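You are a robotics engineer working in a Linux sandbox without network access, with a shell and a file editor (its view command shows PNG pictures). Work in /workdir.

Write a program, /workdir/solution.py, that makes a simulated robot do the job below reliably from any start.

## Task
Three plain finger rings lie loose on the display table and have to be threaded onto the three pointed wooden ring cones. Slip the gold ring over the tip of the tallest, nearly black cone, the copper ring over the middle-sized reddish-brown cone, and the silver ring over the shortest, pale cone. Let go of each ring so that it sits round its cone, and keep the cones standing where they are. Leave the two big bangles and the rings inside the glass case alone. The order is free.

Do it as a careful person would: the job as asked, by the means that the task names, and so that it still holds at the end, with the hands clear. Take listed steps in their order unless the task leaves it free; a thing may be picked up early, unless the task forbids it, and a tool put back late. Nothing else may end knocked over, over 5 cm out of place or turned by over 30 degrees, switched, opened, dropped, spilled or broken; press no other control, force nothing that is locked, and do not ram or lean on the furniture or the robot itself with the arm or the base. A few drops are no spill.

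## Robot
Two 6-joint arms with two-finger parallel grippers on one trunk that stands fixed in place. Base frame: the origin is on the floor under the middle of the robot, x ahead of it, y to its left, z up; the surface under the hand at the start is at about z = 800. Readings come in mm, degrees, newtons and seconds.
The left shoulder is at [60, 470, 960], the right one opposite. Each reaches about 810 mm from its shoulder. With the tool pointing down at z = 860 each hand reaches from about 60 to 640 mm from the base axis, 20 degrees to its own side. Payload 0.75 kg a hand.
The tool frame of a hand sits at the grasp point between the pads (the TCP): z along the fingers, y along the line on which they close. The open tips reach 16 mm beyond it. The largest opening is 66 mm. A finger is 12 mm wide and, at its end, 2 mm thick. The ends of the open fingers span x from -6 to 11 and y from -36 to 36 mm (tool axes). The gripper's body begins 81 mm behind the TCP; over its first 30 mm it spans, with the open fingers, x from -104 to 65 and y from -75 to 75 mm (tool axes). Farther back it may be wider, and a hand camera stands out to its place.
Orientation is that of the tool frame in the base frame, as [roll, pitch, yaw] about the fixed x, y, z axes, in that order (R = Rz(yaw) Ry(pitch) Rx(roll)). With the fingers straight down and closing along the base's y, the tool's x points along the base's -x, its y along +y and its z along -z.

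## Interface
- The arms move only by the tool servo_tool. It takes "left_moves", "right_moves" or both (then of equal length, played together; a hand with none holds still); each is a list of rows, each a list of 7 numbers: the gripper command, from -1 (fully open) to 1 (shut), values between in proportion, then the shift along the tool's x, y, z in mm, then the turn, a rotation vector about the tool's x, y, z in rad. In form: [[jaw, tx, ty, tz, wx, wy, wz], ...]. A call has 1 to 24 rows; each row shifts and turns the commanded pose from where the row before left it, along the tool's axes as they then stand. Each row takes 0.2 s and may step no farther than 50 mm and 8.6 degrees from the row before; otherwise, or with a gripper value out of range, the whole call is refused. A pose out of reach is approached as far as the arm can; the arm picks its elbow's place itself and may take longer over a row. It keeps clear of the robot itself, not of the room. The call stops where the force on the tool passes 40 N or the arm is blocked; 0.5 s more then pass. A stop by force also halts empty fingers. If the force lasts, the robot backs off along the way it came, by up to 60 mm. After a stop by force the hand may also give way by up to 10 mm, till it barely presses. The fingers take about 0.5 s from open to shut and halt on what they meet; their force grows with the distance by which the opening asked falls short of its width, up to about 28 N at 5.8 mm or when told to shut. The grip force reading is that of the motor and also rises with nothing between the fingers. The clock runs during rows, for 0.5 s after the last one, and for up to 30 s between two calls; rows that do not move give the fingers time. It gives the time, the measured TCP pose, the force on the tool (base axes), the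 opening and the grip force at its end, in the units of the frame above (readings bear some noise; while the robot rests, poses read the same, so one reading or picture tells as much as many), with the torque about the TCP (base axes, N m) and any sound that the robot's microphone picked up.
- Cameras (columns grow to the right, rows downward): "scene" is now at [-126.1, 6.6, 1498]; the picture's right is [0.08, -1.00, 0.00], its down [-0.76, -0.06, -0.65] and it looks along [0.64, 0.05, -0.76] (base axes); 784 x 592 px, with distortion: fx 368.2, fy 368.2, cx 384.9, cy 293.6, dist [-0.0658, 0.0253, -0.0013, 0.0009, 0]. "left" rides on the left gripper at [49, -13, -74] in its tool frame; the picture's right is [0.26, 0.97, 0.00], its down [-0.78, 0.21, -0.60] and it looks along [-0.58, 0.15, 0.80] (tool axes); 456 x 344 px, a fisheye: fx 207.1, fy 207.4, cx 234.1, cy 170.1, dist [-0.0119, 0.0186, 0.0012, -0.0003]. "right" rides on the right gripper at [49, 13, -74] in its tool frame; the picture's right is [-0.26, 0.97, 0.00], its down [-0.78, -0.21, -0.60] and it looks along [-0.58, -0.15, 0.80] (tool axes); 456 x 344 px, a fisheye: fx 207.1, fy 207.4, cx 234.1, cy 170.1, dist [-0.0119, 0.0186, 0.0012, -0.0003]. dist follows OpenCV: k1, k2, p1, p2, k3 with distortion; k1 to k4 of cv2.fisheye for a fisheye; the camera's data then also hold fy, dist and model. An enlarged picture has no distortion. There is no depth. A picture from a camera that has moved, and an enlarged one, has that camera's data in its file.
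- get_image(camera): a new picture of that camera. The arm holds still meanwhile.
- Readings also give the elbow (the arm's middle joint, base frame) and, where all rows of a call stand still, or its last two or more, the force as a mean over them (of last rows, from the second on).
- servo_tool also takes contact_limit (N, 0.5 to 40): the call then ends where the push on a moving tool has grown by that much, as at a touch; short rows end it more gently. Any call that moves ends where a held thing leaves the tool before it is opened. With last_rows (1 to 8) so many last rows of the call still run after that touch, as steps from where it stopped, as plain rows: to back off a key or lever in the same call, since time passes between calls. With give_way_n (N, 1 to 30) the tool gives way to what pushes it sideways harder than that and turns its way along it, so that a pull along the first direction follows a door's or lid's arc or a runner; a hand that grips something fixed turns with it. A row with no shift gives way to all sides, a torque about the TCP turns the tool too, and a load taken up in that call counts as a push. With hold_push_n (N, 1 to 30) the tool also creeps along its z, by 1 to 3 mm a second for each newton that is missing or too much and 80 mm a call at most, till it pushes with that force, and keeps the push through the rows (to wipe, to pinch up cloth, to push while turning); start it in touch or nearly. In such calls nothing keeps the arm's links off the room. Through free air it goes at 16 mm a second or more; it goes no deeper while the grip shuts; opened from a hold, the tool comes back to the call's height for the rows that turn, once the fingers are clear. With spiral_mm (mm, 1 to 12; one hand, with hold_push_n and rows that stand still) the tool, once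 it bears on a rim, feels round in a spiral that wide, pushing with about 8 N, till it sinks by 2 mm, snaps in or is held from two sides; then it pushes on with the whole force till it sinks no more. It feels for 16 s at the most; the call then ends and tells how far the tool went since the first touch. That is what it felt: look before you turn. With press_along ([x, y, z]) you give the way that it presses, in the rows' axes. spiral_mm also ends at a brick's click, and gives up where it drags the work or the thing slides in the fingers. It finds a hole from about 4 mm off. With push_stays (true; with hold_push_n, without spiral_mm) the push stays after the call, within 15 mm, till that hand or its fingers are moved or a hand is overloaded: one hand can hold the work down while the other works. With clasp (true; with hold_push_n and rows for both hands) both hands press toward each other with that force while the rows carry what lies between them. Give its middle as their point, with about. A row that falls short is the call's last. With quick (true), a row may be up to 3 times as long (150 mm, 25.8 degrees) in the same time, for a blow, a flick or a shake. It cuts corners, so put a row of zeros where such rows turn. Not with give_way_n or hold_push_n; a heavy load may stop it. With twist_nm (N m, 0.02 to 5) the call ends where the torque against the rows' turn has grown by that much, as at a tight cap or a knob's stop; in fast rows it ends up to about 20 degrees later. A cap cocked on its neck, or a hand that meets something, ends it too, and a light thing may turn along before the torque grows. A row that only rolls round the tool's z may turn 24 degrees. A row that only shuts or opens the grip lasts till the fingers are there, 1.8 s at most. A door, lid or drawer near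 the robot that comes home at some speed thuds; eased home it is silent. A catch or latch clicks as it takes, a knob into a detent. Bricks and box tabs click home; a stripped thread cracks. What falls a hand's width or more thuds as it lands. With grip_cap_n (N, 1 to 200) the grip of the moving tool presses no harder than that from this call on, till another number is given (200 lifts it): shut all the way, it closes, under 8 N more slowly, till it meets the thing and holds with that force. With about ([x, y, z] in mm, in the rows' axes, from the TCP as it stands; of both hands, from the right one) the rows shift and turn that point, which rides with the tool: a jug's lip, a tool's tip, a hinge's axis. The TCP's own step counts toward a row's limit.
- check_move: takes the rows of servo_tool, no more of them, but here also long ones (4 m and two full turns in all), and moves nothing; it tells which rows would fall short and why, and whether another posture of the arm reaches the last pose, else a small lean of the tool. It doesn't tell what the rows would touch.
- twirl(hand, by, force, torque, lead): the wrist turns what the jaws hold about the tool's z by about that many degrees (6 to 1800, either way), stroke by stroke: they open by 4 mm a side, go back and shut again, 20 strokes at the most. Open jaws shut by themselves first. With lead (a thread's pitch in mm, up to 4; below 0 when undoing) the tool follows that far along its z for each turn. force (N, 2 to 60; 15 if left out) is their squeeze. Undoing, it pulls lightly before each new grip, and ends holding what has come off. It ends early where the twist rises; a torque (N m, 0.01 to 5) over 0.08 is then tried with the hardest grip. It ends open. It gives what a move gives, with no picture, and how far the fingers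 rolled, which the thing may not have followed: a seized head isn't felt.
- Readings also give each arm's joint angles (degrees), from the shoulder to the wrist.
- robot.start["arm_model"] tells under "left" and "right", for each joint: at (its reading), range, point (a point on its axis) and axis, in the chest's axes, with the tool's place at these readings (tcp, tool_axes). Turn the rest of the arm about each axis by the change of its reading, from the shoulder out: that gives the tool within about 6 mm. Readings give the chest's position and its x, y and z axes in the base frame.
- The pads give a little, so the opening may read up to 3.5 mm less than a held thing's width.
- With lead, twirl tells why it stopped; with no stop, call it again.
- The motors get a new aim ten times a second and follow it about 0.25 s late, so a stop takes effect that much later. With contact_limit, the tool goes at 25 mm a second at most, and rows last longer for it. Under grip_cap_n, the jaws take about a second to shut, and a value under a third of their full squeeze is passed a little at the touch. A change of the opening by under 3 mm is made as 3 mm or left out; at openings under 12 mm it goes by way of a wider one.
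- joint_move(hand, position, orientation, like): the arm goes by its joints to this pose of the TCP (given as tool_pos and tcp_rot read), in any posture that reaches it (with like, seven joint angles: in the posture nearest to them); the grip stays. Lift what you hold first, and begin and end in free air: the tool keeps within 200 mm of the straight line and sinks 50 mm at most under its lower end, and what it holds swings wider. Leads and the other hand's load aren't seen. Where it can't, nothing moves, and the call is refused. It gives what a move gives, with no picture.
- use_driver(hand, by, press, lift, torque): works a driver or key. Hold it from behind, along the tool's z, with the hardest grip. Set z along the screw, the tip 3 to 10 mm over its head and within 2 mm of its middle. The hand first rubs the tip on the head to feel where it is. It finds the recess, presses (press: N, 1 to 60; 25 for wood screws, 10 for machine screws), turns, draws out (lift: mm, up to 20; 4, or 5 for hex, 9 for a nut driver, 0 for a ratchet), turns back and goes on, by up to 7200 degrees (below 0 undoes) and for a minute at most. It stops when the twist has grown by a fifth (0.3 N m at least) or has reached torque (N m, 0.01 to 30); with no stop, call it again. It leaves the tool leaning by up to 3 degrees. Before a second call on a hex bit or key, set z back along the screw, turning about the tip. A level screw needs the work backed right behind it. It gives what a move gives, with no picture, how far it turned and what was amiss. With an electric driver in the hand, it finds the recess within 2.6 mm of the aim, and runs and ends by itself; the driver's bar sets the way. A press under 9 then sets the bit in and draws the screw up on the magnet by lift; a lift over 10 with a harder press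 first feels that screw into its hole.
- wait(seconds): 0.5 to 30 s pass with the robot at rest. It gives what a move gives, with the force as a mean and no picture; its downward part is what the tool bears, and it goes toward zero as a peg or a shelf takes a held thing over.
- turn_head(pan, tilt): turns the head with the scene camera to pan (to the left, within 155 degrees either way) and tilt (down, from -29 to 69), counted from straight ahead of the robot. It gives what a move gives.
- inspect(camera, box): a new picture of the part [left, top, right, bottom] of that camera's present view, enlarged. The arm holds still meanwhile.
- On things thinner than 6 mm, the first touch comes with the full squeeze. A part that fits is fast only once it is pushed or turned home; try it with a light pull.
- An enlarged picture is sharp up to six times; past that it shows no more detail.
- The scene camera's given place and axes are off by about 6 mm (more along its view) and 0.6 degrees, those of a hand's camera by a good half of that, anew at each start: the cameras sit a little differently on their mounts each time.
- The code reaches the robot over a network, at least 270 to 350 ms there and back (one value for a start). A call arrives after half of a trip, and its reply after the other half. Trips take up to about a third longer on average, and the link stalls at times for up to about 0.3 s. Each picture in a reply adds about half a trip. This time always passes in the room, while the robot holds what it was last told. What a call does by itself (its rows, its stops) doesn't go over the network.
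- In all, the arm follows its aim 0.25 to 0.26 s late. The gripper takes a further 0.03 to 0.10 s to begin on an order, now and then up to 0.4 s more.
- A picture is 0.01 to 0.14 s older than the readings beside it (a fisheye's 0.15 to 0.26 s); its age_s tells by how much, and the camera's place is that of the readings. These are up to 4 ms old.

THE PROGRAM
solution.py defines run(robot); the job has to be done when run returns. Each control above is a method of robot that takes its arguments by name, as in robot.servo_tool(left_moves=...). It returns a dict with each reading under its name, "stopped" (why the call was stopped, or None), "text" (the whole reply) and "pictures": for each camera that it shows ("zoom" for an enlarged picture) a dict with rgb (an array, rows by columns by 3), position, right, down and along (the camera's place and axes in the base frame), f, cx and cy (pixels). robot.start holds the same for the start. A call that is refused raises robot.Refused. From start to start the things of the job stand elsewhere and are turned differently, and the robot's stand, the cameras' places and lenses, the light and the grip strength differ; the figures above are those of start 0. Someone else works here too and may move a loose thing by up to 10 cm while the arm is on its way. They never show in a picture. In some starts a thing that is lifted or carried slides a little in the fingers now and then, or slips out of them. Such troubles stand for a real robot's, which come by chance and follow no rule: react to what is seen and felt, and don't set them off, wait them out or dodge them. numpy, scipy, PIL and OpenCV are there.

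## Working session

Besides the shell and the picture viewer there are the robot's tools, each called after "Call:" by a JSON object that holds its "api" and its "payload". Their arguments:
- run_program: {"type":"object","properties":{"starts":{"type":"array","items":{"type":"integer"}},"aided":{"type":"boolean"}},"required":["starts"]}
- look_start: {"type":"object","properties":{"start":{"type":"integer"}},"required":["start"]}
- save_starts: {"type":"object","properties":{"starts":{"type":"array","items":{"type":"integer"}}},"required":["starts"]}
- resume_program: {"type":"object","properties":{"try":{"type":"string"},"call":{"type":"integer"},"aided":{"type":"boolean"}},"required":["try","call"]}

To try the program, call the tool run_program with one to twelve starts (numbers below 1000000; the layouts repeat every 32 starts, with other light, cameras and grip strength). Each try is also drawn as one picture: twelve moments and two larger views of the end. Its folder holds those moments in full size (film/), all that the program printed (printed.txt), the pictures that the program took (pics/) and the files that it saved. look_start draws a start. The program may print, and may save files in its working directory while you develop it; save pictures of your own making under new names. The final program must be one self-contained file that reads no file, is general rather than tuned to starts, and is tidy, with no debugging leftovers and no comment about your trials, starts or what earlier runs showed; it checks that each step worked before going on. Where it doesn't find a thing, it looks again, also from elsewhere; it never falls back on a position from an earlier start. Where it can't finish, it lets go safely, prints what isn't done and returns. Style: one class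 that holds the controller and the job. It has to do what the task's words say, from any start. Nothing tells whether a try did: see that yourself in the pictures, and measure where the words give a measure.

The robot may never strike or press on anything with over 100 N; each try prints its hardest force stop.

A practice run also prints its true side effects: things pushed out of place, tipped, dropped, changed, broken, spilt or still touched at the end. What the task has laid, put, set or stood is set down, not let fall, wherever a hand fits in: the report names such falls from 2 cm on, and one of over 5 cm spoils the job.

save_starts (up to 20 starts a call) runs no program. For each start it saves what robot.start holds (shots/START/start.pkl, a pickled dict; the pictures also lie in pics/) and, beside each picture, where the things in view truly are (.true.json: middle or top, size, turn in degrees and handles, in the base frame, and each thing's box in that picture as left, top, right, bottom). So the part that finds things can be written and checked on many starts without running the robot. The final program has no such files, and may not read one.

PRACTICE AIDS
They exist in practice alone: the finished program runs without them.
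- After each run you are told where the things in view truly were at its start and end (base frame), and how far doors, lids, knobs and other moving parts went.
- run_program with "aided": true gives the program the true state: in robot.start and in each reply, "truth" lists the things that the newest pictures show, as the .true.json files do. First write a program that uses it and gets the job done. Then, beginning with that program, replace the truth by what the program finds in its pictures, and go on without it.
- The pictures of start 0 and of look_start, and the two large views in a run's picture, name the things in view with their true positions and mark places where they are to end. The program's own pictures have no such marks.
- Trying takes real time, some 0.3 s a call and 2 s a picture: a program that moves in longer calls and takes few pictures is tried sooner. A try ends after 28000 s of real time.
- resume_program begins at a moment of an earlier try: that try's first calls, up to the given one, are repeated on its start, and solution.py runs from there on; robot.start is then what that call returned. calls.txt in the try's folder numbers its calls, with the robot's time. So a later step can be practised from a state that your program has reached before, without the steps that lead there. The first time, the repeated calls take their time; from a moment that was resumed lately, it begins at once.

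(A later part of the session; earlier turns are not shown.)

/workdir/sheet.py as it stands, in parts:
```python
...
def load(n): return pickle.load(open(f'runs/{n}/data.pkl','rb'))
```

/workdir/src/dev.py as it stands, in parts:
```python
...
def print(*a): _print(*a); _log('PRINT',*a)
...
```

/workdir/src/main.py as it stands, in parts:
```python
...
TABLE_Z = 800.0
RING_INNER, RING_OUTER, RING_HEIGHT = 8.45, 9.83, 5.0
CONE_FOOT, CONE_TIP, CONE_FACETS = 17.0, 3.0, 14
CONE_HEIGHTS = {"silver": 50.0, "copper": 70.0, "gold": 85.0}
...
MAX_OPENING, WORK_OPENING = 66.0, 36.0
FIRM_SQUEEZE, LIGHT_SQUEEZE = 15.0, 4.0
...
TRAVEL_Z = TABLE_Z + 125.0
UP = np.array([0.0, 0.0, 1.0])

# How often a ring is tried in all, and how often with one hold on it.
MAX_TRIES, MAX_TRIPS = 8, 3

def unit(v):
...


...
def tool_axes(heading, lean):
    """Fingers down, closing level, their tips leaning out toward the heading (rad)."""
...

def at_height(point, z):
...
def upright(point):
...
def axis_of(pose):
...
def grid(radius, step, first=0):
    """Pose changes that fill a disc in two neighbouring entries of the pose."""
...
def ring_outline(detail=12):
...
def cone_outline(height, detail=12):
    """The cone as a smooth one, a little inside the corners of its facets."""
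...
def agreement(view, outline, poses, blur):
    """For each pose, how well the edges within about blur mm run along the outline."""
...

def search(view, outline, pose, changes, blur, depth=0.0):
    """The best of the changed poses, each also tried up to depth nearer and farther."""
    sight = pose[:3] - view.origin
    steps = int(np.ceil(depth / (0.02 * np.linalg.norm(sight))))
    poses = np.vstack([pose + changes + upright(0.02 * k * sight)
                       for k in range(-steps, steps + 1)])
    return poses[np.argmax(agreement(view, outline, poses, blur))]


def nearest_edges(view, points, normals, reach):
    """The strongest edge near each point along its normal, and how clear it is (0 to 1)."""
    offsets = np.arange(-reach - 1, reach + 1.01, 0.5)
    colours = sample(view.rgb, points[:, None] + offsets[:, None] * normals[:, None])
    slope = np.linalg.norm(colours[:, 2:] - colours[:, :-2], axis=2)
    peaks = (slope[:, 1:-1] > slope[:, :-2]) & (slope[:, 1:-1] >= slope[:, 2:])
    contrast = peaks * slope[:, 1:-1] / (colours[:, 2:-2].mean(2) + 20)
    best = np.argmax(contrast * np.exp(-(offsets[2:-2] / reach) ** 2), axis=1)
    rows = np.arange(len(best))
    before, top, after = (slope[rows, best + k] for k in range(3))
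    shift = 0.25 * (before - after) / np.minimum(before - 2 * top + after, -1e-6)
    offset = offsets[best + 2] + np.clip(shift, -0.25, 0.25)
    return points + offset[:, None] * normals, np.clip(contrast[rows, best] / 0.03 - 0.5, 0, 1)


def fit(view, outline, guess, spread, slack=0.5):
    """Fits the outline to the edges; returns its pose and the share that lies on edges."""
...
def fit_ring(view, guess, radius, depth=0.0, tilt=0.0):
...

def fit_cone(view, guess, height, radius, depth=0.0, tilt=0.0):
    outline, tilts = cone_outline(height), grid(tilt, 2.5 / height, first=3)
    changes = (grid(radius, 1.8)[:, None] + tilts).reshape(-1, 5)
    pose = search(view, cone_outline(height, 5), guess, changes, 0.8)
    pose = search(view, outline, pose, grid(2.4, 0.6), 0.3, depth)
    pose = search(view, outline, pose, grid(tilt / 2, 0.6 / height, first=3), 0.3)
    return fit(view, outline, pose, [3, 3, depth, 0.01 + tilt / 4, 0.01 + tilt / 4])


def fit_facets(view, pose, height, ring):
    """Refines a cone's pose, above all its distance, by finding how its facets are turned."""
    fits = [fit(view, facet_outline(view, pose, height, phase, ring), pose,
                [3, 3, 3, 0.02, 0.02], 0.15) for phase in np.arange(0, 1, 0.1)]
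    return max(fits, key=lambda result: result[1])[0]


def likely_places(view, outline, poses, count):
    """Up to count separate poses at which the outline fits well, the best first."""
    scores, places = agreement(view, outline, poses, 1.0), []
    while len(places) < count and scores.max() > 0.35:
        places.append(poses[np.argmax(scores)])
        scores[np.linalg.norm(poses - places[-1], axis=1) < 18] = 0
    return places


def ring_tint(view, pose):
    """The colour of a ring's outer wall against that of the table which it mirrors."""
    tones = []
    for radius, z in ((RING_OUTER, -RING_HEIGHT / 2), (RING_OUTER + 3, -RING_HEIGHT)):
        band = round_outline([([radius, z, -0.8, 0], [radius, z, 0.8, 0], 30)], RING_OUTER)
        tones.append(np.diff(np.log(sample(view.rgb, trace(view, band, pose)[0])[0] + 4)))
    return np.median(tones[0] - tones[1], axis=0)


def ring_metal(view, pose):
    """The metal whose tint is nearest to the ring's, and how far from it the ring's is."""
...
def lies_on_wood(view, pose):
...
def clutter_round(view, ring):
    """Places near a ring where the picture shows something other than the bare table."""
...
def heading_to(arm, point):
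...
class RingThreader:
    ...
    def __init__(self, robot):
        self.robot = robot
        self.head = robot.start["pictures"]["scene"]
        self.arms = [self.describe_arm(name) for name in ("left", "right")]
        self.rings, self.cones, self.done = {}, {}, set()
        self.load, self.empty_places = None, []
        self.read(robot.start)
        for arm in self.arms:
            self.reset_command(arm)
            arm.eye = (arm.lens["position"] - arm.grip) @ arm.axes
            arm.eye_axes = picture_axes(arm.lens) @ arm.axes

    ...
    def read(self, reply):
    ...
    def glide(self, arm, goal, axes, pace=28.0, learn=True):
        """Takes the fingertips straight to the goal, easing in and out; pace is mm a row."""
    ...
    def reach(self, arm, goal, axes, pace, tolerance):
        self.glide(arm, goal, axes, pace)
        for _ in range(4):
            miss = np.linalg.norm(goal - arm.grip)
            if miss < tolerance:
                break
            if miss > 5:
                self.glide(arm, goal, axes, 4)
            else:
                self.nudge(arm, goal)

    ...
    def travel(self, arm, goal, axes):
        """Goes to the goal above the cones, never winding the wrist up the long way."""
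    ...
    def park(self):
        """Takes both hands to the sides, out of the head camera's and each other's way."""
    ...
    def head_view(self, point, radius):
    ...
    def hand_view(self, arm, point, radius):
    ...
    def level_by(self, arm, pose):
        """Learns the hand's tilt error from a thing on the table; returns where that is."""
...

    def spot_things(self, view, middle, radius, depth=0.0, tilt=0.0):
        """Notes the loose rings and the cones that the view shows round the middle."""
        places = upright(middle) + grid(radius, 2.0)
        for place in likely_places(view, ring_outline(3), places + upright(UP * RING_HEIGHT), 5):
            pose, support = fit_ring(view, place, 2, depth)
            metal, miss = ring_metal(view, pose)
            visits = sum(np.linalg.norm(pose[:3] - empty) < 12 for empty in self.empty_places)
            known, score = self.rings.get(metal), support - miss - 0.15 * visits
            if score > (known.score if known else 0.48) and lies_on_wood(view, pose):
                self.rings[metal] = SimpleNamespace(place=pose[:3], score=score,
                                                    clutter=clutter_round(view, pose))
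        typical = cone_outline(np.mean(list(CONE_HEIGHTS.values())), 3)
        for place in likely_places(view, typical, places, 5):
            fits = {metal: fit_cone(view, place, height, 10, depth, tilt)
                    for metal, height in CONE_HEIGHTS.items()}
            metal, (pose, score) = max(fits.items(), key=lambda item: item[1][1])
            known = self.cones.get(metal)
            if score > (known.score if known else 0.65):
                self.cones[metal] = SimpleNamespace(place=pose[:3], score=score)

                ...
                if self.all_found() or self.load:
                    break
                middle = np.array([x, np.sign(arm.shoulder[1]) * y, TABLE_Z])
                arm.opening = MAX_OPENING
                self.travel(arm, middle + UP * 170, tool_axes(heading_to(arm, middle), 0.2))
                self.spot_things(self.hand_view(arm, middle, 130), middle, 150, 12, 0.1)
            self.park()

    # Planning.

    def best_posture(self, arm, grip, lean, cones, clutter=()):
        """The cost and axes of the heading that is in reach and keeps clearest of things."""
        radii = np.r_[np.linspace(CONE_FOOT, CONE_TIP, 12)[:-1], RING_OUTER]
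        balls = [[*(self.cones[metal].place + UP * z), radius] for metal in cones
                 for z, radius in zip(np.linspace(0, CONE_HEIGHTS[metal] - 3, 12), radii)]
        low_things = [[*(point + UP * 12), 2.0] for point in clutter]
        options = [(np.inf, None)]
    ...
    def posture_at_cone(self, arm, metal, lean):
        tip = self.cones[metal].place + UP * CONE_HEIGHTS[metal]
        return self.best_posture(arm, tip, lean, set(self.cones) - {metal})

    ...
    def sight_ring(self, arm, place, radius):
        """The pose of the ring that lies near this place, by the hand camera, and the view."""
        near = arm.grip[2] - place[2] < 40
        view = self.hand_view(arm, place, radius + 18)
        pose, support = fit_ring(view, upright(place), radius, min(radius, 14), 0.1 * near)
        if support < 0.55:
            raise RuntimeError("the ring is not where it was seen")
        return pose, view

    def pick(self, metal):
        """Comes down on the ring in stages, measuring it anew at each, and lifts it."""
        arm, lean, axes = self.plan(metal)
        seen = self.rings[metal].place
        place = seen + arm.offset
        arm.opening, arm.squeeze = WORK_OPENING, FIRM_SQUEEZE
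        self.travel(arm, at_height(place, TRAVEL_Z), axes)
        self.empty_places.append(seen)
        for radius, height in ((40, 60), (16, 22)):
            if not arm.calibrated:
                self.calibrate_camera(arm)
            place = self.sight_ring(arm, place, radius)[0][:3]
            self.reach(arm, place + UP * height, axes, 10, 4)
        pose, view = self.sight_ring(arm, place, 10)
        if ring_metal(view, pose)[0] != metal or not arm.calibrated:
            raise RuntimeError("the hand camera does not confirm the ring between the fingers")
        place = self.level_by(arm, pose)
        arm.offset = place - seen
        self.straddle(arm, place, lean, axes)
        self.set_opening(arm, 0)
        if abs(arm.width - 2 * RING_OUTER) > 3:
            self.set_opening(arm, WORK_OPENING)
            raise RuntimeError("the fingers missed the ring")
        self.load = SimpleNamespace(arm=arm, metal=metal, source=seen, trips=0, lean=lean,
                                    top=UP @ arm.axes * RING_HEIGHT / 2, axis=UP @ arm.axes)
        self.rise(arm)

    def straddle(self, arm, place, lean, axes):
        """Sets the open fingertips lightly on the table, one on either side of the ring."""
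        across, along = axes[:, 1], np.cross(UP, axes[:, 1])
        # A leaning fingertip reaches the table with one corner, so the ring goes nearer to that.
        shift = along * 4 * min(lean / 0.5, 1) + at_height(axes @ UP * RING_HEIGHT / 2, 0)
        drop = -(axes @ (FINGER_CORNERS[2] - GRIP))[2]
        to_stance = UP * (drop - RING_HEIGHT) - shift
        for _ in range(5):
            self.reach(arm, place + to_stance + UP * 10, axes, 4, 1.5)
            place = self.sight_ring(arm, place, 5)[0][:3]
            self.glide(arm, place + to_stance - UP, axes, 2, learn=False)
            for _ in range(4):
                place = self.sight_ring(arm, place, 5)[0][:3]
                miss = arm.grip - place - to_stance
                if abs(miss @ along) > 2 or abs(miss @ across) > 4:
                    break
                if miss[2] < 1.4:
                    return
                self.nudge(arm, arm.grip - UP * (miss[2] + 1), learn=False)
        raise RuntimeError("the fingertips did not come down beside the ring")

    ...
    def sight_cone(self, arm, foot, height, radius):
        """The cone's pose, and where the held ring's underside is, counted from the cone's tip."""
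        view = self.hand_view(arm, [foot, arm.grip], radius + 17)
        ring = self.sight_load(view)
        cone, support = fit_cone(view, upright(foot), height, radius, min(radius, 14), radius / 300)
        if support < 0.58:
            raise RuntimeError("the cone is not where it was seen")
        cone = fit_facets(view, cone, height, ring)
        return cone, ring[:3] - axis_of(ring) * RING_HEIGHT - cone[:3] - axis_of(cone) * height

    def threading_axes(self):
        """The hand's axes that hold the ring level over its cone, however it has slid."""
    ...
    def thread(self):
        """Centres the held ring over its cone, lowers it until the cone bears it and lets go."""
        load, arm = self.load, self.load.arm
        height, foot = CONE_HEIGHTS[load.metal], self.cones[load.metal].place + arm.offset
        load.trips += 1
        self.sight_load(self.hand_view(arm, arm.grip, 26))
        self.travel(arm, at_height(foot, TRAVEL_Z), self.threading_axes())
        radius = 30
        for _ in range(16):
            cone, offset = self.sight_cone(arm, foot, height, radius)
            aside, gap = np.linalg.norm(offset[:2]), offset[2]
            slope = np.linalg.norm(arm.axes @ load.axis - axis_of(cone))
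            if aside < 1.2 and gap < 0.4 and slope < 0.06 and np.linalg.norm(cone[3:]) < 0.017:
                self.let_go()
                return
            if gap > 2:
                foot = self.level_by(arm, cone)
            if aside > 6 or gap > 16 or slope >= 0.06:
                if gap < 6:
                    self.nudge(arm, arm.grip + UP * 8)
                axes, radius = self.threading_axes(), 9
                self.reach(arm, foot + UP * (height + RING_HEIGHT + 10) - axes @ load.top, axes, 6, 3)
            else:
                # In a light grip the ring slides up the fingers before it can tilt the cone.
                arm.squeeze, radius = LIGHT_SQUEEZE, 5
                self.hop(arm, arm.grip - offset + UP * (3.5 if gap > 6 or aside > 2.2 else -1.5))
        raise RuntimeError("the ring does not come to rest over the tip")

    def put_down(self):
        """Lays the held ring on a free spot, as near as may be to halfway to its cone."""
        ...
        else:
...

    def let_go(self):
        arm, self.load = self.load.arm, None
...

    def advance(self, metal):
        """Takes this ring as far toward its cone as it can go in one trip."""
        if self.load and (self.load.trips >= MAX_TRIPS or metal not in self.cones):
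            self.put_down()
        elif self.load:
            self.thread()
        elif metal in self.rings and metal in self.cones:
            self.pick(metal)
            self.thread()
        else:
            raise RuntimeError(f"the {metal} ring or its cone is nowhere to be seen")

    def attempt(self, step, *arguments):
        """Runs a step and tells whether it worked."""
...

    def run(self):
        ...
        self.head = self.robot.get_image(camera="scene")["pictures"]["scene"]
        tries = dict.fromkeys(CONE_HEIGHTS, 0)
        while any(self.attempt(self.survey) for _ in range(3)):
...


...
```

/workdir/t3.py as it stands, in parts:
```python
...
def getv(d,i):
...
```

View /workdir/v/a.png

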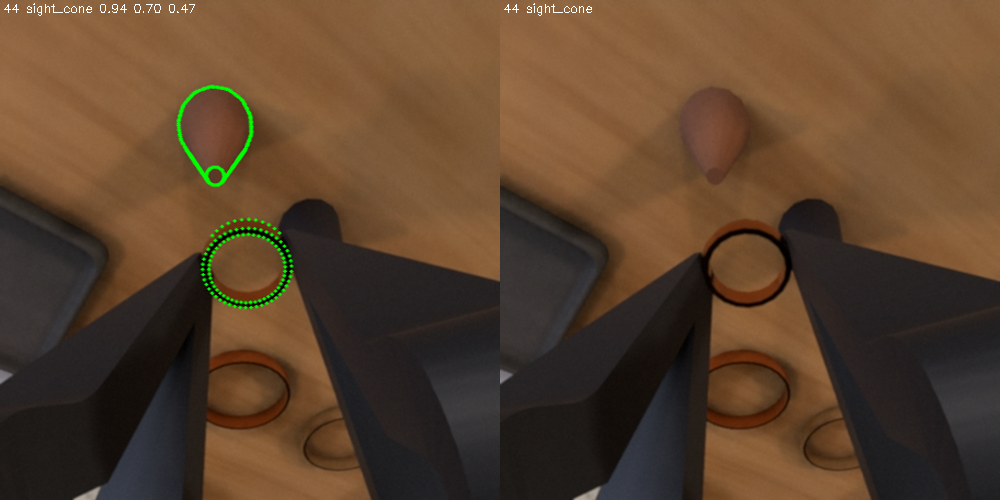

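```bash
cd /workdir && cp src/main.py src/main_v2.py && cat > ed.py <<'E'
import re
p='src/main.py'; s=open(p).read()
def rep(a,b):
    global s
    assert s.count(a)==1,(s.count(a),a)
    s=s.replace(a,b)
def between(a,b,new):
    global s
    i=s.index(a); j=s.index(b,i); s=s[:i]+new+s[j:]
def save(): open(p,'w').write(s)
E
cat > e1.py <<'E'
from ed import *
between('def search(','def nearest_edges','''def varied(view, pose, changes, depth=0.0):
    """The changed poses, each also up to depth nearer to the camera and farther from it."""
    sight = pose[:3] - view.origin
    steps = int(np.ceil(depth / (0.025 * np.linalg.norm(sight))))
    return np.vstack([pose + changes + upright(shift * unit(sight))
                      for shift in np.linspace(-depth, depth, 2 * steps + 1)])


def likely_poses(view, outline, poses, blur, count, apart, least=-1.0):
    """Up to count of the poses, the best fitting first, no two of them closer than apart."""
    scores, found = agreement(view, outline, poses, blur), []
    while len(found) < count and scores.max() > least:
        found.append(poses[np.argmax(scores)])
        scores[np.linalg.norm((poses - found[-1]) * [1, 1, 1, 70, 70], axis=1) < apart] = -1
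    return found


def search(view, outline, pose, changes, blur, depth=0.0):
    return likely_poses(view, outline, varied(view, pose, changes, depth), blur, 1, 0)[0]


''')
between('def fit_cone(','def fit_facets','''def fit_cone(view, guess, height, radius, depth, tilt=0.0):
    """Fits from many first guesses, as facets and shadows look much like the cone's outline."""
    rough, outline = cone_outline(height, 5), cone_outline(height)
    coarse, fine = ((grid(span, step)[:, None] + grid(tilt, 1.3 * step / height, 3)).reshape(-1, 5)
                    for span, step in ((radius, 1.8), (3, 1.0)))
    foot = upright(search(view, rough, guess, coarse, 0.8)[:3])
    spread = [3, 3, depth, 0.02, 0.02]
    fits = [fit(view, outline, fit(view, outline, pose, spread)[0], spread)
            for pose in likely_poses(view, rough, varied(view, foot, fine, depth), 0.4, 20, 4)]
    return max(fits, key=lambda result: result[1])


''')
between('def likely_places(','def ring_tint','''def seen_at_height(view, pose, z):
    """Where the line of sight through the pose meets the height z."""
    sight = pose[:3] - view.origin
    return view.origin + sight * (z - view.origin[2]) / sight[2]


''')
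between('    def spot_things(','    # Planning.','''    def spot_cones(self, view, places, depth, tilt=0.0):
        """Notes the cones that the view shows at these places; their heights tell them apart."""
        typical = cone_outline(np.mean(list(CONE_HEIGHTS.values())), 3)
        for place in likely_poses(view, typical, places, 1.0, 5, 18, 0.35):
            fits = {metal: fit_cone(view, place, height, 10, depth, tilt)
                    for metal, height in CONE_HEIGHTS.items()}
            metal, (pose, score) = max(fits.items(), key=lambda item: item[1][1])
            known = self.cones.get(metal)
            if score > (known.score if known else 0.65):
                place = seen_at_height(view, pose, TABLE_Z)
                self.cones[metal] = SimpleNamespace(
                    place=place, tip=place + UP * CONE_HEIGHTS[metal], score=score)

    def spot_rings(self, view, places, depth):
        """Notes the loose rings that the view shows at these places."""
        tips = [self.cones[metal].tip for metal in self.done]
        places = places + upright(UP * RING_HEIGHT)
        for guess in likely_poses(view, ring_outline(3), places, 1.0, 6, 18, 0.35):
            pose, support = fit_ring(view, guess, 2, depth)
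            if any(np.linalg.norm(seen_at_height(view, pose, tip[2]) - tip) < 15 for tip in tips):
                continue
            metal, miss = ring_metal(view, pose)
            place = seen_at_height(view, pose, TABLE_Z + RING_HEIGHT)
            visits = sum(np.linalg.norm(place - empty) < 12 for empty in self.empty_places)
            known, score = self.rings.get(metal), support - miss - 0.1 * visits
            if score > (known.score if known else 0.48) and lies_on_wood(view, pose):
                self.rings[metal] = SimpleNamespace(place=place, score=score,
                                                    clutter=clutter_round(view, place))

    def wears_ring(self, metal):
        foot, height = self.cones[metal].place, CONE_HEIGHTS[metal]
        view = self.head_view(foot + UP * height / 2, 90)
        tip = fit_cone(view, upright(foot), height, 25, HEAD_DOUBT)[0][:3] + UP * height
        ring, support = fit_ring(view, upright(tip + UP * RING_HEIGHT), 3, 15)
        aside = np.linalg.norm((seen_at_height(view, ring, tip[2] + RING_HEIGHT) - tip)[:2])
        return support > 0.65 and aside < RING_INNER - CONE_TIP and ring[2] > tip[2] - 20

    def all_found(self):
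        rings = {*self.rings, *self.done, self.load and self.load.metal}
        return all(metal in self.cones and metal in rings for metal in CONE_HEIGHTS)

    def survey(self):
        """Finds everything anew, with the head camera and, if need be, with those on the hands."""
        self.park()
        if self.load and self.load.arm.width < 3:
            self.load = None
        self.rings, self.cones = {}, {}
        middles = [np.array([390, y, TABLE_Z]) for y in (-440, -220, 0, 220, 440)]
        sights = [(self.head_view(middle, 220), upright(middle) + grid(215, 2))
                  for middle in middles]
        for view, places in sights:
            self.spot_cones(view, places, HEAD_DOUBT)
        self.done = set(filter(self.wears_ring, self.cones))
        for view, places in sights:
            self.spot_rings(view, places, HEAD_DOUBT)
        if not (self.load or self.all_found()):
            for arm in self.arms:
                self.sweep(arm)
            self.done = set(filter(self.wears_ring, self.cones))

    def sweep(self, arm):
        """Looks over this arm's half of the table with its hand camera for what is missing."""
        arm.opening = MAX_OPENING
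        for x, y in ((330, 400), (330, 220), (330, 50), (440, 130), (470, 330)):
            if self.all_found():
                break
            middle = np.array([x, np.sign(arm.shoulder[1]) * y, TABLE_Z])
            self.travel(arm, middle + UP * 170, tool_axes(heading_to(arm, middle), 0.2))
            view, places = self.hand_view(arm, middle, 130), upright(middle) + grid(150, 2)
            self.spot_cones(view, places, HAND_DOUBT, 0.1)
            self.spot_rings(view, places, HAND_DOUBT)
        self.park()

''')
rep('''# How often a ring''','''# How far a thing's distance from a camera may be off before it is measured.
HEAD_DOUBT, HAND_DOUBT = 35.0, 14.0

# How often a ring''')
rep('''        tip = self.cones[metal].place + UP * CONE_HEIGHTS[metal]
        return self.best_posture(arm, tip, lean, set(self.cones) - {metal})''','''        return self.best_posture(arm, self.cones[metal].tip, lean, set(self.cones) - {metal})''')
rep('''radius, min(radius, 14), 0.1 * near)''','''radius, min(radius, HAND_DOUBT), 0.1 * near)''')
rep('''        place = self.level_by(arm, pose)
        arm.offset''','''        self.empty_places.pop()
        place = self.level_by(arm, pose)
        arm.offset''')
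rep('''            for _ in range(4):
                place = self.sight_ring''','''            for pushes in range(4):
                place = self.sight_ring''')
rep('if miss[2] < 1.4:','if miss[2] < 1.2 + 0.6 * pushes:')
rep('''height, radius, min(radius, 14), radius / 300)''','''height, radius, min(radius, 10), 0.045)''')
rep('''                axes, radius = self.threading_axes(), 9
                self.reach(arm, foot + UP * (height + RING_HEIGHT + 10) - axes @ load.top, axes, 6, 3)
''','''                axes, radius = self.threading_axes(), 10
                top = foot + UP * (height + RING_HEIGHT + max(10, gap / 3))
                self.reach(arm, top - axes @ load.top, axes, 6, 3)
''')
save()
E
python e1.py && cat > t8.py <<'E'
from t3 import *
import glob
from multiprocessing import Pool
cv2.setNumThreads(1)
D={r.split('/')[1]:load(r.split('/')[1]) for r in sorted(glob.glob('runs/%s*'%sys.argv[1]))}
def job(a):
    run,i=a; d=D[run]; v=getv(d,i); c=[c for c in d['views'][i]['calls'] if c[0]=='fit_cone'][0][1]; h=c[1]
    F=[f for f in d['fits'] if f['view']==i]; ring=max([f for f in F if f['by']=='fit_ring'],key=lambda f:f['sup'])['pose']; old=F[-1]['pose']
    rng=np.random.default_rng(i); out=[]; tip=lambda p:p[:3]+axis_of(p)*h; t=time.time(); S=[]
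    for k in range(4):
        g=c[0]+(k>0)*np.r_[rng.uniform(-1,1,2)*c[2]*.3,rng.uniform(-1,1)*min(c[2],10)*.4,0,0]
        p,s=fit_cone(v,g,h,c[2],min(c[2],10),.045); out.append(tip(fit_facets(v,p,h,ring))-tip(old)); S.append(s)
    return run,i,h,c[2],np.array(out),min(S),(time.time()-t)/4
jobs=[(r,i) for r,d in D.items() for i,v in enumerate(d['views']) if v['by'][0]=='sight_cone' and any(c[0]=='fit_cone' for c in v.get('calls',[]))]
with Pool(2) as P: R=P.map(job,jobs)
for run,i,h,rad,o,s,t in R:
    if np.abs(o).max()>(1 if rad<20 else 3): print(run,i,h,rad,'%.2f'%s,np.linalg.norm(o,axis=1).round(1))
print(len(R),np.mean([r[-1] for r in R]),np.percentile([np.linalg.norm(r[4],axis=1).max() for r in R if r[3]<6],[50,90,100]),np.sort([r[5] for r in R])[:10])
E
time OMP_NUM_THREADS=1 OPENBLAS_NUM_THREADS=1 python t8.py '01[67]'
```

```text
016_start0 33 50.0 4 0.76 [1.9 1.9 1.9 2. ]
017_start2 33 70.0 30 0.83 [14.2 14.2 14.2 14.3]
017_start2 34 70.0 9 0.59 [2.4 3.6 2.2 3.6]
017_start2 66 85.0 9 0.86 [2.7 2.6 2.7 2.7]
017_start5 26 70.0 30 0.79 [5.3 8.2 5.5 7.6]
017_start5 27 70.0 9 0.80 [4.3 3.9 4.3 3.9]
017_start9 53 85.0 9 0.90 [2.  1.9 4.  1.9]
244 0.21516488516916993 [0.04 0.29 1.95] [0.59 0.6  0.61 0.62 0.62 0.69 0.69 0.7  0.7  0.73]
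real	1m49.508s
user	3m28.959s
sys	0m6.906s
```

```bash
cd /workdir && cat > e2.py <<'E'
from ed import *
import ed
between('    def all_found(','    def survey(','''    def next_metal(self):
        """The ring to work on: the one in the fingers, else the loose one tried least."""
        metals = [self.load.metal] if self.load else [
            metal for metal in CONE_HEIGHTS if metal in self.rings and metal in self.cones]
        return min((metal for metal in metals
                    if metal not in self.done and self.tries[metal] < MAX_TRIES),
                   key=self.tries.get, default=None)

    def finished(self):
        return len(self.done) == len(CONE_HEIGHTS)

    def sees_enough(self):
        return self.finished() or len(self.cones) == len(CONE_HEIGHTS) and self.next_metal()

''')
ed.s=ed.s.replace('all_found()','sees_enough()')
rep('''        self.load, self.empty_places = None, []
''','''        self.load, self.empty_places, self.tries = None, [], dict.fromkeys(CONE_HEIGHTS, 0)
''')
between('    def put_down(','    def let_go(','''    def free_spot(self):
        """A spot and hand axes for laying the held ring down, toward its cone if there is room."""
        load = self.load
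        things = [thing.place for thing in (*self.cones.values(), *self.rings.values())]
        cone = self.cones[load.metal].place if load.metal in self.cones else load.source
        for share in np.linspace(0.6, 0, 25):
            spot = at_height(load.source + share * (cone - load.source), TABLE_Z + RING_HEIGHT)
            axes = self.best_posture(load.arm, spot, np.clip(load.lean, 0, 0.7), self.cones)[1]
            room = min((np.linalg.norm(spot - thing) for thing in things), default=np.inf)
            if axes is not None and room > 25 + 80 * share:
                return spot, axes
        raise RuntimeError("there is no free spot for the ring")

    def put_down(self):
        """Lays the held ring on the table, to be taken anew by either hand."""
        load, arm = self.load, self.load.arm
        spot, axes = self.free_spot()
        goal = spot + arm.offset - axes @ load.top
        self.travel(arm, at_height(goal, TRAVEL_Z), axes)
        self.reach(arm, goal + UP * 15, axes, 10, 2)
        arm.squeeze = LIGHT_SQUEEZE
        self.glide(arm, goal - UP * 5, axes, 2, learn=False)
        self.let_go()

''')
between('    def advance(','    def attempt(','''    def advance(self, metal):
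        """Takes this ring as far toward its cone as it can go in one trip."""
        self.tries[metal] += 1
        if not self.load:
            self.pick(metal)
        if self.load.trips < MAX_TRIPS and metal in self.cones:
            self.thread()
        else:
            self.put_down()

''')
between('        tries = dict.fromkeys','        if self.load:\n            self.attempt(self.put_down)','''        fruitless = 0
        while fruitless < MAX_SEARCHES and not self.finished():
            if self.attempt(self.survey) and self.next_metal():
                self.attempt(self.advance, self.next_metal())
            else:
                fruitless += 1
''')
rep('''# How often a ring is tried in all, and how often with one hold on it.
MAX_TRIES, MAX_TRIPS = 8, 3''','''# How often a ring is tried in all, how often with one hold on it, and sought in vain.
MAX_TRIES, MAX_TRIPS, MAX_SEARCHES = 10, 3, 3''')
save()
E
python e2.py && cat src/main.py src/dev.py > solution.py && python -c "import solution"
```

```text
(no output)
```

Call:
{"api": "run_program", "payload": {"starts": [18,22,6,7,8,10,11,12]}}

```text
start 18: the program ran to its end; ended at 334 s after 146 calls; force stops 0; side effects: none; picture: runs/018_start18/film.png
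truly, at the start (base frame, mm): plain ring middle [302.0, 81.0, 802.0], turned -109.0 degrees; ring cone middle [450.0, 151.0, 842.0], turned 147.0 degrees; plain ring middle [482.0, -26.0, 802.0], turned 23.0 degrees; ring cone middle [412.0, 87.0, 835.0], turned 140.0 degrees; plain ring middle [323.0, -87.0, 802.0], turned -126.0 degrees; ring cone middle [403.0, -87.0, 825.0], turned -79.0 degrees; jewellery tray middle [522.0, -160.0, 808.0], turned -90.0 degrees; silver bangle middle [574.0, 250.0, 806.0], turned -90.0 degrees; copper bangle middle [574.0, 150.0, 806.0], turned -90.0 degrees; ring box lid middle [579.0, 370.0, 829.0], turned -96.0 degrees; ring box middle [579.0, 370.0, 816.0], turned -96.0 degrees; ring box lid middle [579.0, 460.0, 829.0], turned -82.0 degrees; sponge middle [520.0, -400.0, 816.0]; ring box middle [579.0, 460.0, 816.0], turned -82.0 degrees; basket lid middle [750.0, -170.0, 863.0], turned -90.0 degrees; round palm bag middle [714.0, 31.0, 819.0], turned -90.0 degrees
truly, at the end (base frame, mm): plain ring middle [451.0, 151.0, 887.0], turned -91.0 degrees; ring cone middle [450.0, 151.0, 842.0], turned 147.0 degrees; plain ring middle [410.0, 88.0, 872.0], turned 18.0 degrees; ring cone middle [412.0, 87.0, 835.0], turned 140.0 degrees; plain ring middle [404.0, -88.0, 852.0], turned -114.0 degrees; ring cone middle [403.0, -87.0, 825.0], turned -79.0 degrees; sponge middle [520.0, -400.0, 816.0]; earring card middle [520.0, -530.0, 803.0], turned -96.0 degrees; ring box lid middle [579.0, 460.0, 829.0], turned -82.0 degrees; ring box middle [579.0, 460.0, 816.0], turned -82.0 degrees; ring box lid middle [579.0, 370.0, 829.0], turned -96.0 degrees; ring box middle [579.0, 370.0, 816.0], turned -96.0 degrees; card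 wallet middle [520.0, -660.0, 804.0], turned -83.0 degrees; silver bangle middle [574.0, 250.0, 806.0], turned -90.0 degrees; jewellery tray middle [522.0, -160.0, 808.0], turned -90.0 degrees
Done: the silver ring is on its cone.
Done: the copper ring is on its cone.
Done: the gold ring is on its cone.

start 22: the program ran to its end; ended at 312 s after 142 calls; force stops 0; side effects: none; picture: runs/018_start22/film.png
truly, at the start (base frame, mm): plain ring middle [468.0, 159.0, 802.0], turned -11.0 degrees; ring cone middle [486.0, 253.0, 842.0], turned -162.0 degrees; plain ring middle [504.0, 72.0, 802.0], turned 164.0 degrees; ring cone middle [359.0, 103.0, 835.0], turned -39.0 degrees; plain ring middle [329.0, -67.0, 802.0], turned 151.0 degrees; ring cone middle [459.0, -54.0, 825.0], turned -39.0 degrees; jewellery tray middle [572.0, -110.0, 808.0], turned -90.0 degrees; copper bangle middle [602.0, 200.0, 806.0], turned -90.0 degrees; silver bangle middle [602.0, 300.0, 806.0], turned -90.0 degrees; sponge middle [570.0, -350.0, 816.0]; ring box lid middle [607.0, 420.0, 829.0], turned -96.0 degrees; ring box middle [607.0, 420.0, 816.0], turned -96.0 degrees
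truly, at the end (base frame, mm): plain ring middle [486.0, 252.0, 887.0], turned 19.0 degrees; ring cone middle [486.0, 253.0, 842.0], turned -162.0 degrees; plain ring middle [359.0, 104.0, 872.0], turned 161.0 degrees; ring cone middle [359.0, 103.0, 835.0], turned -39.0 degrees; plain ring middle [459.0, -53.0, 852.0], turned 144.0 degrees; ring cone middle [459.0, -54.0, 825.0], turned -39.0 degrees; earring card middle [570.0, -480.0, 803.0], turned -96.0 degrees; sponge middle [570.0, -350.0, 816.0]; ring box lid middle [607.0, 510.0, 829.0], turned -82.0 degrees; ring box lid middle [607.0, 420.0, 829.0], turned -96.0 degrees; card wallet middle [570.0, -610.0, 804.0], turned -83.0 degrees; ring box middle [607.0, 510.0, 816.0], turned -82.0 degrees; ring box middle [607.0, 420.0, 816.0], turned -96.0 degrees; silver bangle middle [602.0, 300.0, 806.0], turned -90.0 degrees
Done: the silver ring is on its cone.
Done: the copper ring is on its cone.
Done: the gold ring is on its cone.

start 6: the program ran to its end; ended at 318 s after 143 calls; force stops 0; side effects: none; picture: runs/018_start6/film.png
truly, at the start (base frame, mm): plain ring middle [256.0, 27.0, 802.0], turned -55.0 degrees; ring cone middle [287.0, 81.0, 842.0], turned -4.0 degrees; plain ring middle [367.0, -277.0, 802.0], turned 10.0 degrees; ring cone middle [289.0, -87.0, 835.0], turned -176.0 degrees; plain ring middle [392.0, -354.0, 802.0], turned -96.0 degrees; ring cone middle [284.0, -237.0, 825.0], turned -75.0 degrees; sponge middle [520.0, -400.0, 816.0]; copper bangle middle [520.0, -2.0, 806.0], turned -90.0 degrees; silver bangle middle [520.0, 98.0, 806.0], turned -90.0 degrees; earring card middle [520.0, -530.0, 803.0], turned -96.0 degrees; ring box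 lid middle [525.0, 218.0, 829.0], turned -96.0 degrees; jewellery tray middle [522.0, -160.0, 808.0], turned -90.0 degrees; ring box middle [525.0, 218.0, 816.0], turned -96.0 degrees; card wallet middle [520.0, -660.0, 804.0], turned -83.0 degrees; bead brooch middle [710.0, -427.0, 813.0], turned -90.0 degrees; ring box lid middle [525.0, 308.0, 829.0], turned -82.0 degrees
truly, at the end (base frame, mm): plain ring middle [287.0, 81.0, 887.0], turned -55.0 degrees; ring cone middle [287.0, 81.0, 842.0], turned -4.0 degrees; plain ring middle [289.0, -87.0, 872.0], turned 36.0 degrees; ring cone middle [289.0, -87.0, 835.0], turned -176.0 degrees; plain ring middle [285.0, -237.0, 852.0], turned -52.0 degrees; ring cone middle [284.0, -237.0, 825.0], turned -75.0 degrees; sponge middle [520.0, -400.0, 816.0]; earring card middle [520.0, -530.0, 803.0], turned -96.0 degrees; ring box lid middle [525.0, 308.0, 829.0], turned -82.0 degrees; ring box middle [525.0, 308.0, 816.0], turned -82.0 degrees; card wallet middle [520.0, -660.0, 804.0], turned -83.0 degrees; ring box lid middle [525.0, 218.0, 829.0], turned -96.0 degrees; ring box middle [525.0, 218.0, 816.0], turned -96.0 degrees; jewellery tray middle [522.0, -160.0, 808.0], turned -90.0 degrees
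truly, parts that move: long glass case lid turns from 0 (shut) to 105 (open) degrees: -0 at the start, -0 to -0 on the way, -0 at the end
Trouble: the ring is not where it was seen.
Done: the silver ring is on its cone.
Done: the copper ring is on its cone.
Done: the gold ring is on its cone.

start 7: the program ran to its end; ended at 334 s after 152 calls; force stops 0; side effects: none; picture: runs/018_start7/film.png
truly, at the start (base frame, mm): plain ring middle [402.0, 18.0, 802.0], turned 47.0 degrees; ring cone middle [395.0, 167.0, 842.0], turned 124.0 degrees; plain ring middle [293.0, -119.0, 802.0], turned 130.0 degrees; ring cone middle [314.0, -16.0, 835.0], turned -69.0 degrees; plain ring middle [334.0, -148.0, 802.0], turned -62.0 degrees; ring cone middle [373.0, -210.0, 825.0], turned 124.0 degrees; copper bangle middle [558.0, 100.0, 806.0], turned -90.0 degrees; jewellery tray middle [522.0, -210.0, 808.0], turned -90.0 degrees; silver bangle middle [558.0, 200.0, 806.0], turned -90.0 degrees; ring box lid middle [563.0, 320.0, 829.0], turned -96.0 degrees; sponge middle [520.0, -450.0, 816.0]; ring box middle [563.0, 320.0, 816.0], turned -96.0 degrees; ring box lid middle [563.0, 410.0, 829.0], turned -82.0 degrees; ring box middle [563.0, 410.0, 816.0], turned -82.0 degrees
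truly, at the end (base frame, mm): plain ring middle [394.0, 167.0, 887.0], turned 88.0 degrees; ring cone middle [395.0, 167.0, 842.0], turned 124.0 degrees; plain ring middle [314.0, -16.0, 872.0], turned 139.0 degrees; ring cone middle [314.0, -16.0, 835.0], turned -69.0 degrees; plain ring middle [374.0, -210.0, 852.0], turned -107.0 degrees; ring cone middle [373.0, -210.0, 825.0], turned 124.0 degrees; sponge middle [520.0, -450.0, 816.0]; ring box lid middle [563.0, 410.0, 829.0], turned -82.0 degrees; earring card middle [520.0, -580.0, 803.0], turned -96.0 degrees; ring box middle [563.0, 410.0, 816.0], turned -82.0 degrees; ring box lid middle [563.0, 320.0, 829.0], turned -96.0 degrees; ring box middle [563.0, 320.0, 816.0], turned -96.0 degrees; card wallet middle [520.0, -710.0, 804.0], turned -83.0 degrees; jewellery tray middle [522.0, -210.0, 808.0], turned -90.0 degrees; silver bangle middle [558.0, 200.0, 806.0], turned -90.0 degrees
solution.py:520: RuntimeWarning: invalid value encountered in arccos
  self.glide(arm, midway, tool_axes(heading_to(arm, midway), np.arccos(-axes[2, 2])))
  r = _umath_linalg.det(a, signature=signature)
Trouble: SVD did not converge.
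Trouble: the ring is not where it was seen.
Done: the silver ring is on its cone.
Done: the copper ring is on its cone.
Done: the gold ring is on its cone.

start 8: the program ran to its end; ended at 308 s after 141 calls; force stops 0; side effects: none; picture: runs/018_start8/film.png
truly, at the start (base frame, mm): plain ring middle [280.0, -71.0, 802.0], turned -45.0 degrees; ring cone middle [309.0, 7.0, 842.0], turned -87.0 degrees; plain ring middle [319.0, -323.0, 802.0], turned 84.0 degrees; ring cone middle [325.0, -54.0, 835.0], turned -93.0 degrees; plain ring middle [269.0, -434.0, 802.0], turned -82.0 degrees; ring cone middle [415.0, -314.0, 825.0], turned 7.0 degrees; copper bangle middle [520.0, -21.0, 806.0], turned -90.0 degrees; silver bangle middle [520.0, 79.0, 806.0], turned -90.0 degrees; sponge middle [520.0, -450.0, 816.0]; ring box lid middle [525.0, 199.0, 829.0], turned -96.0 degrees; ring box middle [525.0, 199.0, 816.0], turned -96.0 degrees; jewellery tray middle [522.0, -210.0, 808.0], turned -90.0 degrees; earring card middle [520.0, -580.0, 803.0], turned -96.0 degrees; ring box lid middle [525.0, 289.0, 829.0], turned -82.0 degrees; ring box middle [525.0, 289.0, 816.0], turned -82.0 degrees
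truly, at the end (base frame, mm): plain ring middle [309.0, 6.0, 887.0], turned -8.0 degrees; ring cone middle [309.0, 7.0, 842.0], turned -88.0 degrees; plain ring middle [326.0, -54.0, 872.0], turned 148.0 degrees; ring cone middle [325.0, -54.0, 835.0], turned -93.0 degrees; plain ring middle [415.0, -315.0, 852.0], turned -65.0 degrees; ring cone middle [415.0, -314.0, 825.0], turned 7.0 degrees; sponge middle [520.0, -450.0, 816.0]; earring card middle [520.0, -580.0, 803.0], turned -96.0 degrees; ring box lid middle [525.0, 289.0, 829.0], turned -82.0 degrees; ring box middle [525.0, 289.0, 816.0], turned -82.0 degrees; ring box lid middle [525.0, 199.0, 829.0], turned -96.0 degrees; card wallet middle [520.0, -710.0, 804.0], turned -83.0 degrees; jewellery tray middle [522.0, -210.0, 808.0], turned -90.0 degrees; ring box middle [525.0, 199.0, 816.0], turned -96.0 degrees
truly, parts that move: long glass case lid turns from 0 (shut) to 105 (open) degrees: -0 at the start, -0 to -0 on the way, -0 at the end
Trouble: the cone is not where it was seen.
Done: the silver ring is on its cone.
Done: the copper ring is on its cone.
Done: the gold ring is on its cone.

start 10: the program ran to its end; ended at 328 s after 151 calls; force stops 0; side effects: none; picture: runs/018_start10/film.png
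truly, at the start (base frame, mm): plain ring middle [391.0, 104.0, 802.0], turned -41.0 degrees; ring cone middle [284.0, 243.0, 842.0], turned 96.0 degrees; plain ring middle [359.0, -123.0, 802.0], turned 37.0 degrees; ring cone middle [284.0, -84.0, 835.0], turned -152.0 degrees; plain ring middle [331.0, -315.0, 802.0], turned 175.0 degrees; ring cone middle [386.0, -301.0, 825.0], turned 131.0 degrees; copper bangle middle [520.0, 76.0, 806.0], turned -90.0 degrees; silver bangle middle [520.0, 176.0, 806.0], turned -90.0 degrees; jewellery tray middle [522.0, -160.0, 808.0], turned -90.0 degrees; ring box lid middle [525.0, 296.0, 829.0], turned -96.0 degrees; ring box middle [525.0, 296.0, 816.0], turned -96.0 degrees; ring box lid middle [525.0, 386.0, 829.0], turned -82.0 degrees; ring box middle [525.0, 386.0, 816.0], turned -82.0 degrees; sponge middle [520.0, -400.0, 816.0]; round palm bag middle [714.0, 31.0, 819.0], turned -90.0 degrees
truly, at the end (base frame, mm): plain ring middle [284.0, 243.0, 887.0], turned -41.0 degrees; ring cone middle [284.0, 243.0, 842.0], turned 95.0 degrees; plain ring middle [285.0, -85.0, 872.0], turned 25.0 degrees; ring cone middle [284.0, -84.0, 835.0], turned -152.0 degrees; plain ring middle [385.0, -301.0, 852.0], turned 180.0 degrees; ring cone middle [386.0, -301.0, 825.0], turned 131.0 degrees; ring box lid middle [525.0, 386.0, 829.0], turned -82.0 degrees; sponge middle [520.0, -400.0, 816.0]; earring card middle [520.0, -530.0, 803.0], turned -96.0 degrees; ring box middle [525.0, 386.0, 816.0], turned -82.0 degrees; ring box lid middle [525.0, 296.0, 829.0], turned -96.0 degrees; ring box middle [525.0, 296.0, 816.0], turned -96.0 degrees; card wallet middle [520.0, -660.0, 804.0], turned -83.0 degrees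; silver bangle middle [520.0, 176.0, 806.0], turned -90.0 degrees; jewellery tray middle [522.0, -160.0, 808.0], turned -90.0 degrees
Trouble: the ring is not where it was seen.
Done: the silver ring is on its cone.
Done: the copper ring is on its cone.
Done: the gold ring is on its cone.

start 11: the program ran to its end; ended at 357 s after 154 calls; force stops 0; side effects: none; picture: runs/018_start11/film.png
truly, at the start (base frame, mm): plain ring middle [241.0, -35.0, 802.0], turned -146.0 degrees; ring cone middle [273.0, 108.0, 842.0], turned 179.0 degrees; plain ring middle [408.0, -85.0, 802.0], turned -94.0 degrees; ring cone middle [335.0, -38.0, 835.0], turned 116.0 degrees; plain ring middle [308.0, -287.0, 802.0], turned -174.0 degrees; ring cone middle [342.0, -172.0, 825.0], turned 7.0 degrees; jewellery tray middle [522.0, -160.0, 808.0], turned -90.0 degrees; sponge middle [520.0, -400.0, 816.0]; copper bangle middle [520.0, 10.0, 806.0], turned -90.0 degrees; silver bangle middle [520.0, 110.0, 806.0], turned -90.0 degrees; ring box lid middle [525.0, 230.0, 829.0], turned -96.0 degrees; ring box middle [525.0, 230.0, 816.0], turned -96.0 degrees; earring card middle [520.0, -530.0, 803.0], turned -96.0 degrees; ring box lid middle [525.0, 320.0, 829.0], turned -82.0 degrees; ring box middle [525.0, 320.0, 816.0], turned -82.0 degrees; basket lid middle [750.0, -170.0, 863.0], turned -90.0 degrees
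truly, at the end (base frame, mm): plain ring middle [273.0, 109.0, 887.0], turned -136.0 degrees; ring cone middle [273.0, 108.0, 842.0], turned 178.0 degrees; plain ring middle [334.0, -39.0, 872.0], turned -84.0 degrees; ring cone middle [335.0, -38.0, 835.0], turned 116.0 degrees; plain ring middle [342.0, -172.0, 852.0], turned -166.0 degrees; ring cone middle [342.0, -172.0, 825.0], turned 7.0 degrees; sponge middle [520.0, -400.0, 816.0]; earring card middle [520.0, -530.0, 803.0], turned -96.0 degrees; ring box lid middle [525.0, 320.0, 829.0], turned -82.0 degrees; ring box middle [525.0, 320.0, 816.0], turned -82.0 degrees; card wallet middle [520.0, -660.0, 804.0], turned -83.0 degrees; ring box lid middle [525.0, 230.0, 829.0], turned -96.0 degrees; ring box middle [525.0, 230.0, 816.0], turned -96.0 degrees; jewellery tray middle [522.0, -160.0, 808.0], turned -90.0 degrees
Trouble: the ring is not where it was seen.
Done: the silver ring is on its cone.
Done: the copper ring is on its cone.
Done: the gold ring is on its cone.

start 12: the program ran to its end; ended at 274 s after 125 calls; force stops 0; side effects: none; picture: runs/018_start12/film.png
truly, at the start (base frame, mm): plain ring middle [313.0, 109.0, 802.0], turned 33.0 degrees; ring cone middle [363.0, 89.0, 842.0], turned -88.0 degrees; plain ring middle [276.0, -88.0, 802.0], turned -84.0 degrees; ring cone middle [359.0, -18.0, 835.0], turned 119.0 degrees; plain ring middle [267.0, -322.0, 802.0], turned 37.0 degrees; ring cone middle [407.0, -197.0, 825.0], turned 30.0 degrees; copper bangle middle [472.0, 100.0, 806.0], turned -90.0 degrees; silver bangle middle [472.0, 200.0, 806.0], turned -90.0 degrees; jewellery tray middle [522.0, -210.0, 808.0], turned -90.0 degrees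; ring box lid middle [477.0, 320.0, 829.0], turned -96.0 degrees; ring box middle [477.0, 320.0, 816.0], turned -96.0 degrees
truly, at the end (base frame, mm): plain ring middle [363.0, 89.0, 887.0], turned 14.0 degrees; ring cone middle [363.0, 89.0, 842.0], turned -88.0 degrees; plain ring middle [359.0, -18.0, 872.0], turned -89.0 degrees; ring cone middle [359.0, -18.0, 835.0], turned 119.0 degrees; plain ring middle [407.0, -198.0, 852.0], turned 36.0 degrees; ring cone middle [407.0, -197.0, 825.0], turned 30.0 degrees; ring box lid middle [477.0, 410.0, 829.0], turned -82.0 degrees; ring box middle [477.0, 410.0, 816.0], turned -82.0 degrees; ring box lid middle [477.0, 320.0, 829.0], turned -96.0 degrees; sponge middle [520.0, -450.0, 816.0]; ring box middle [477.0, 320.0, 816.0], turned -96.0 degrees; earring card middle [520.0, -580.0, 803.0], turned -96.0 degrees; silver bangle middle [472.0, 200.0, 806.0], turned -90.0 degrees; card wallet middle [520.0, -710.0, 804.0], turned -83.0 degrees; jewellery tray middle [522.0, -210.0, 808.0], turned -90.0 degrees
Done: the silver ring is on its cone.
Done: the copper ring is on its cone.
Done: the gold ring is on its cone.
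```

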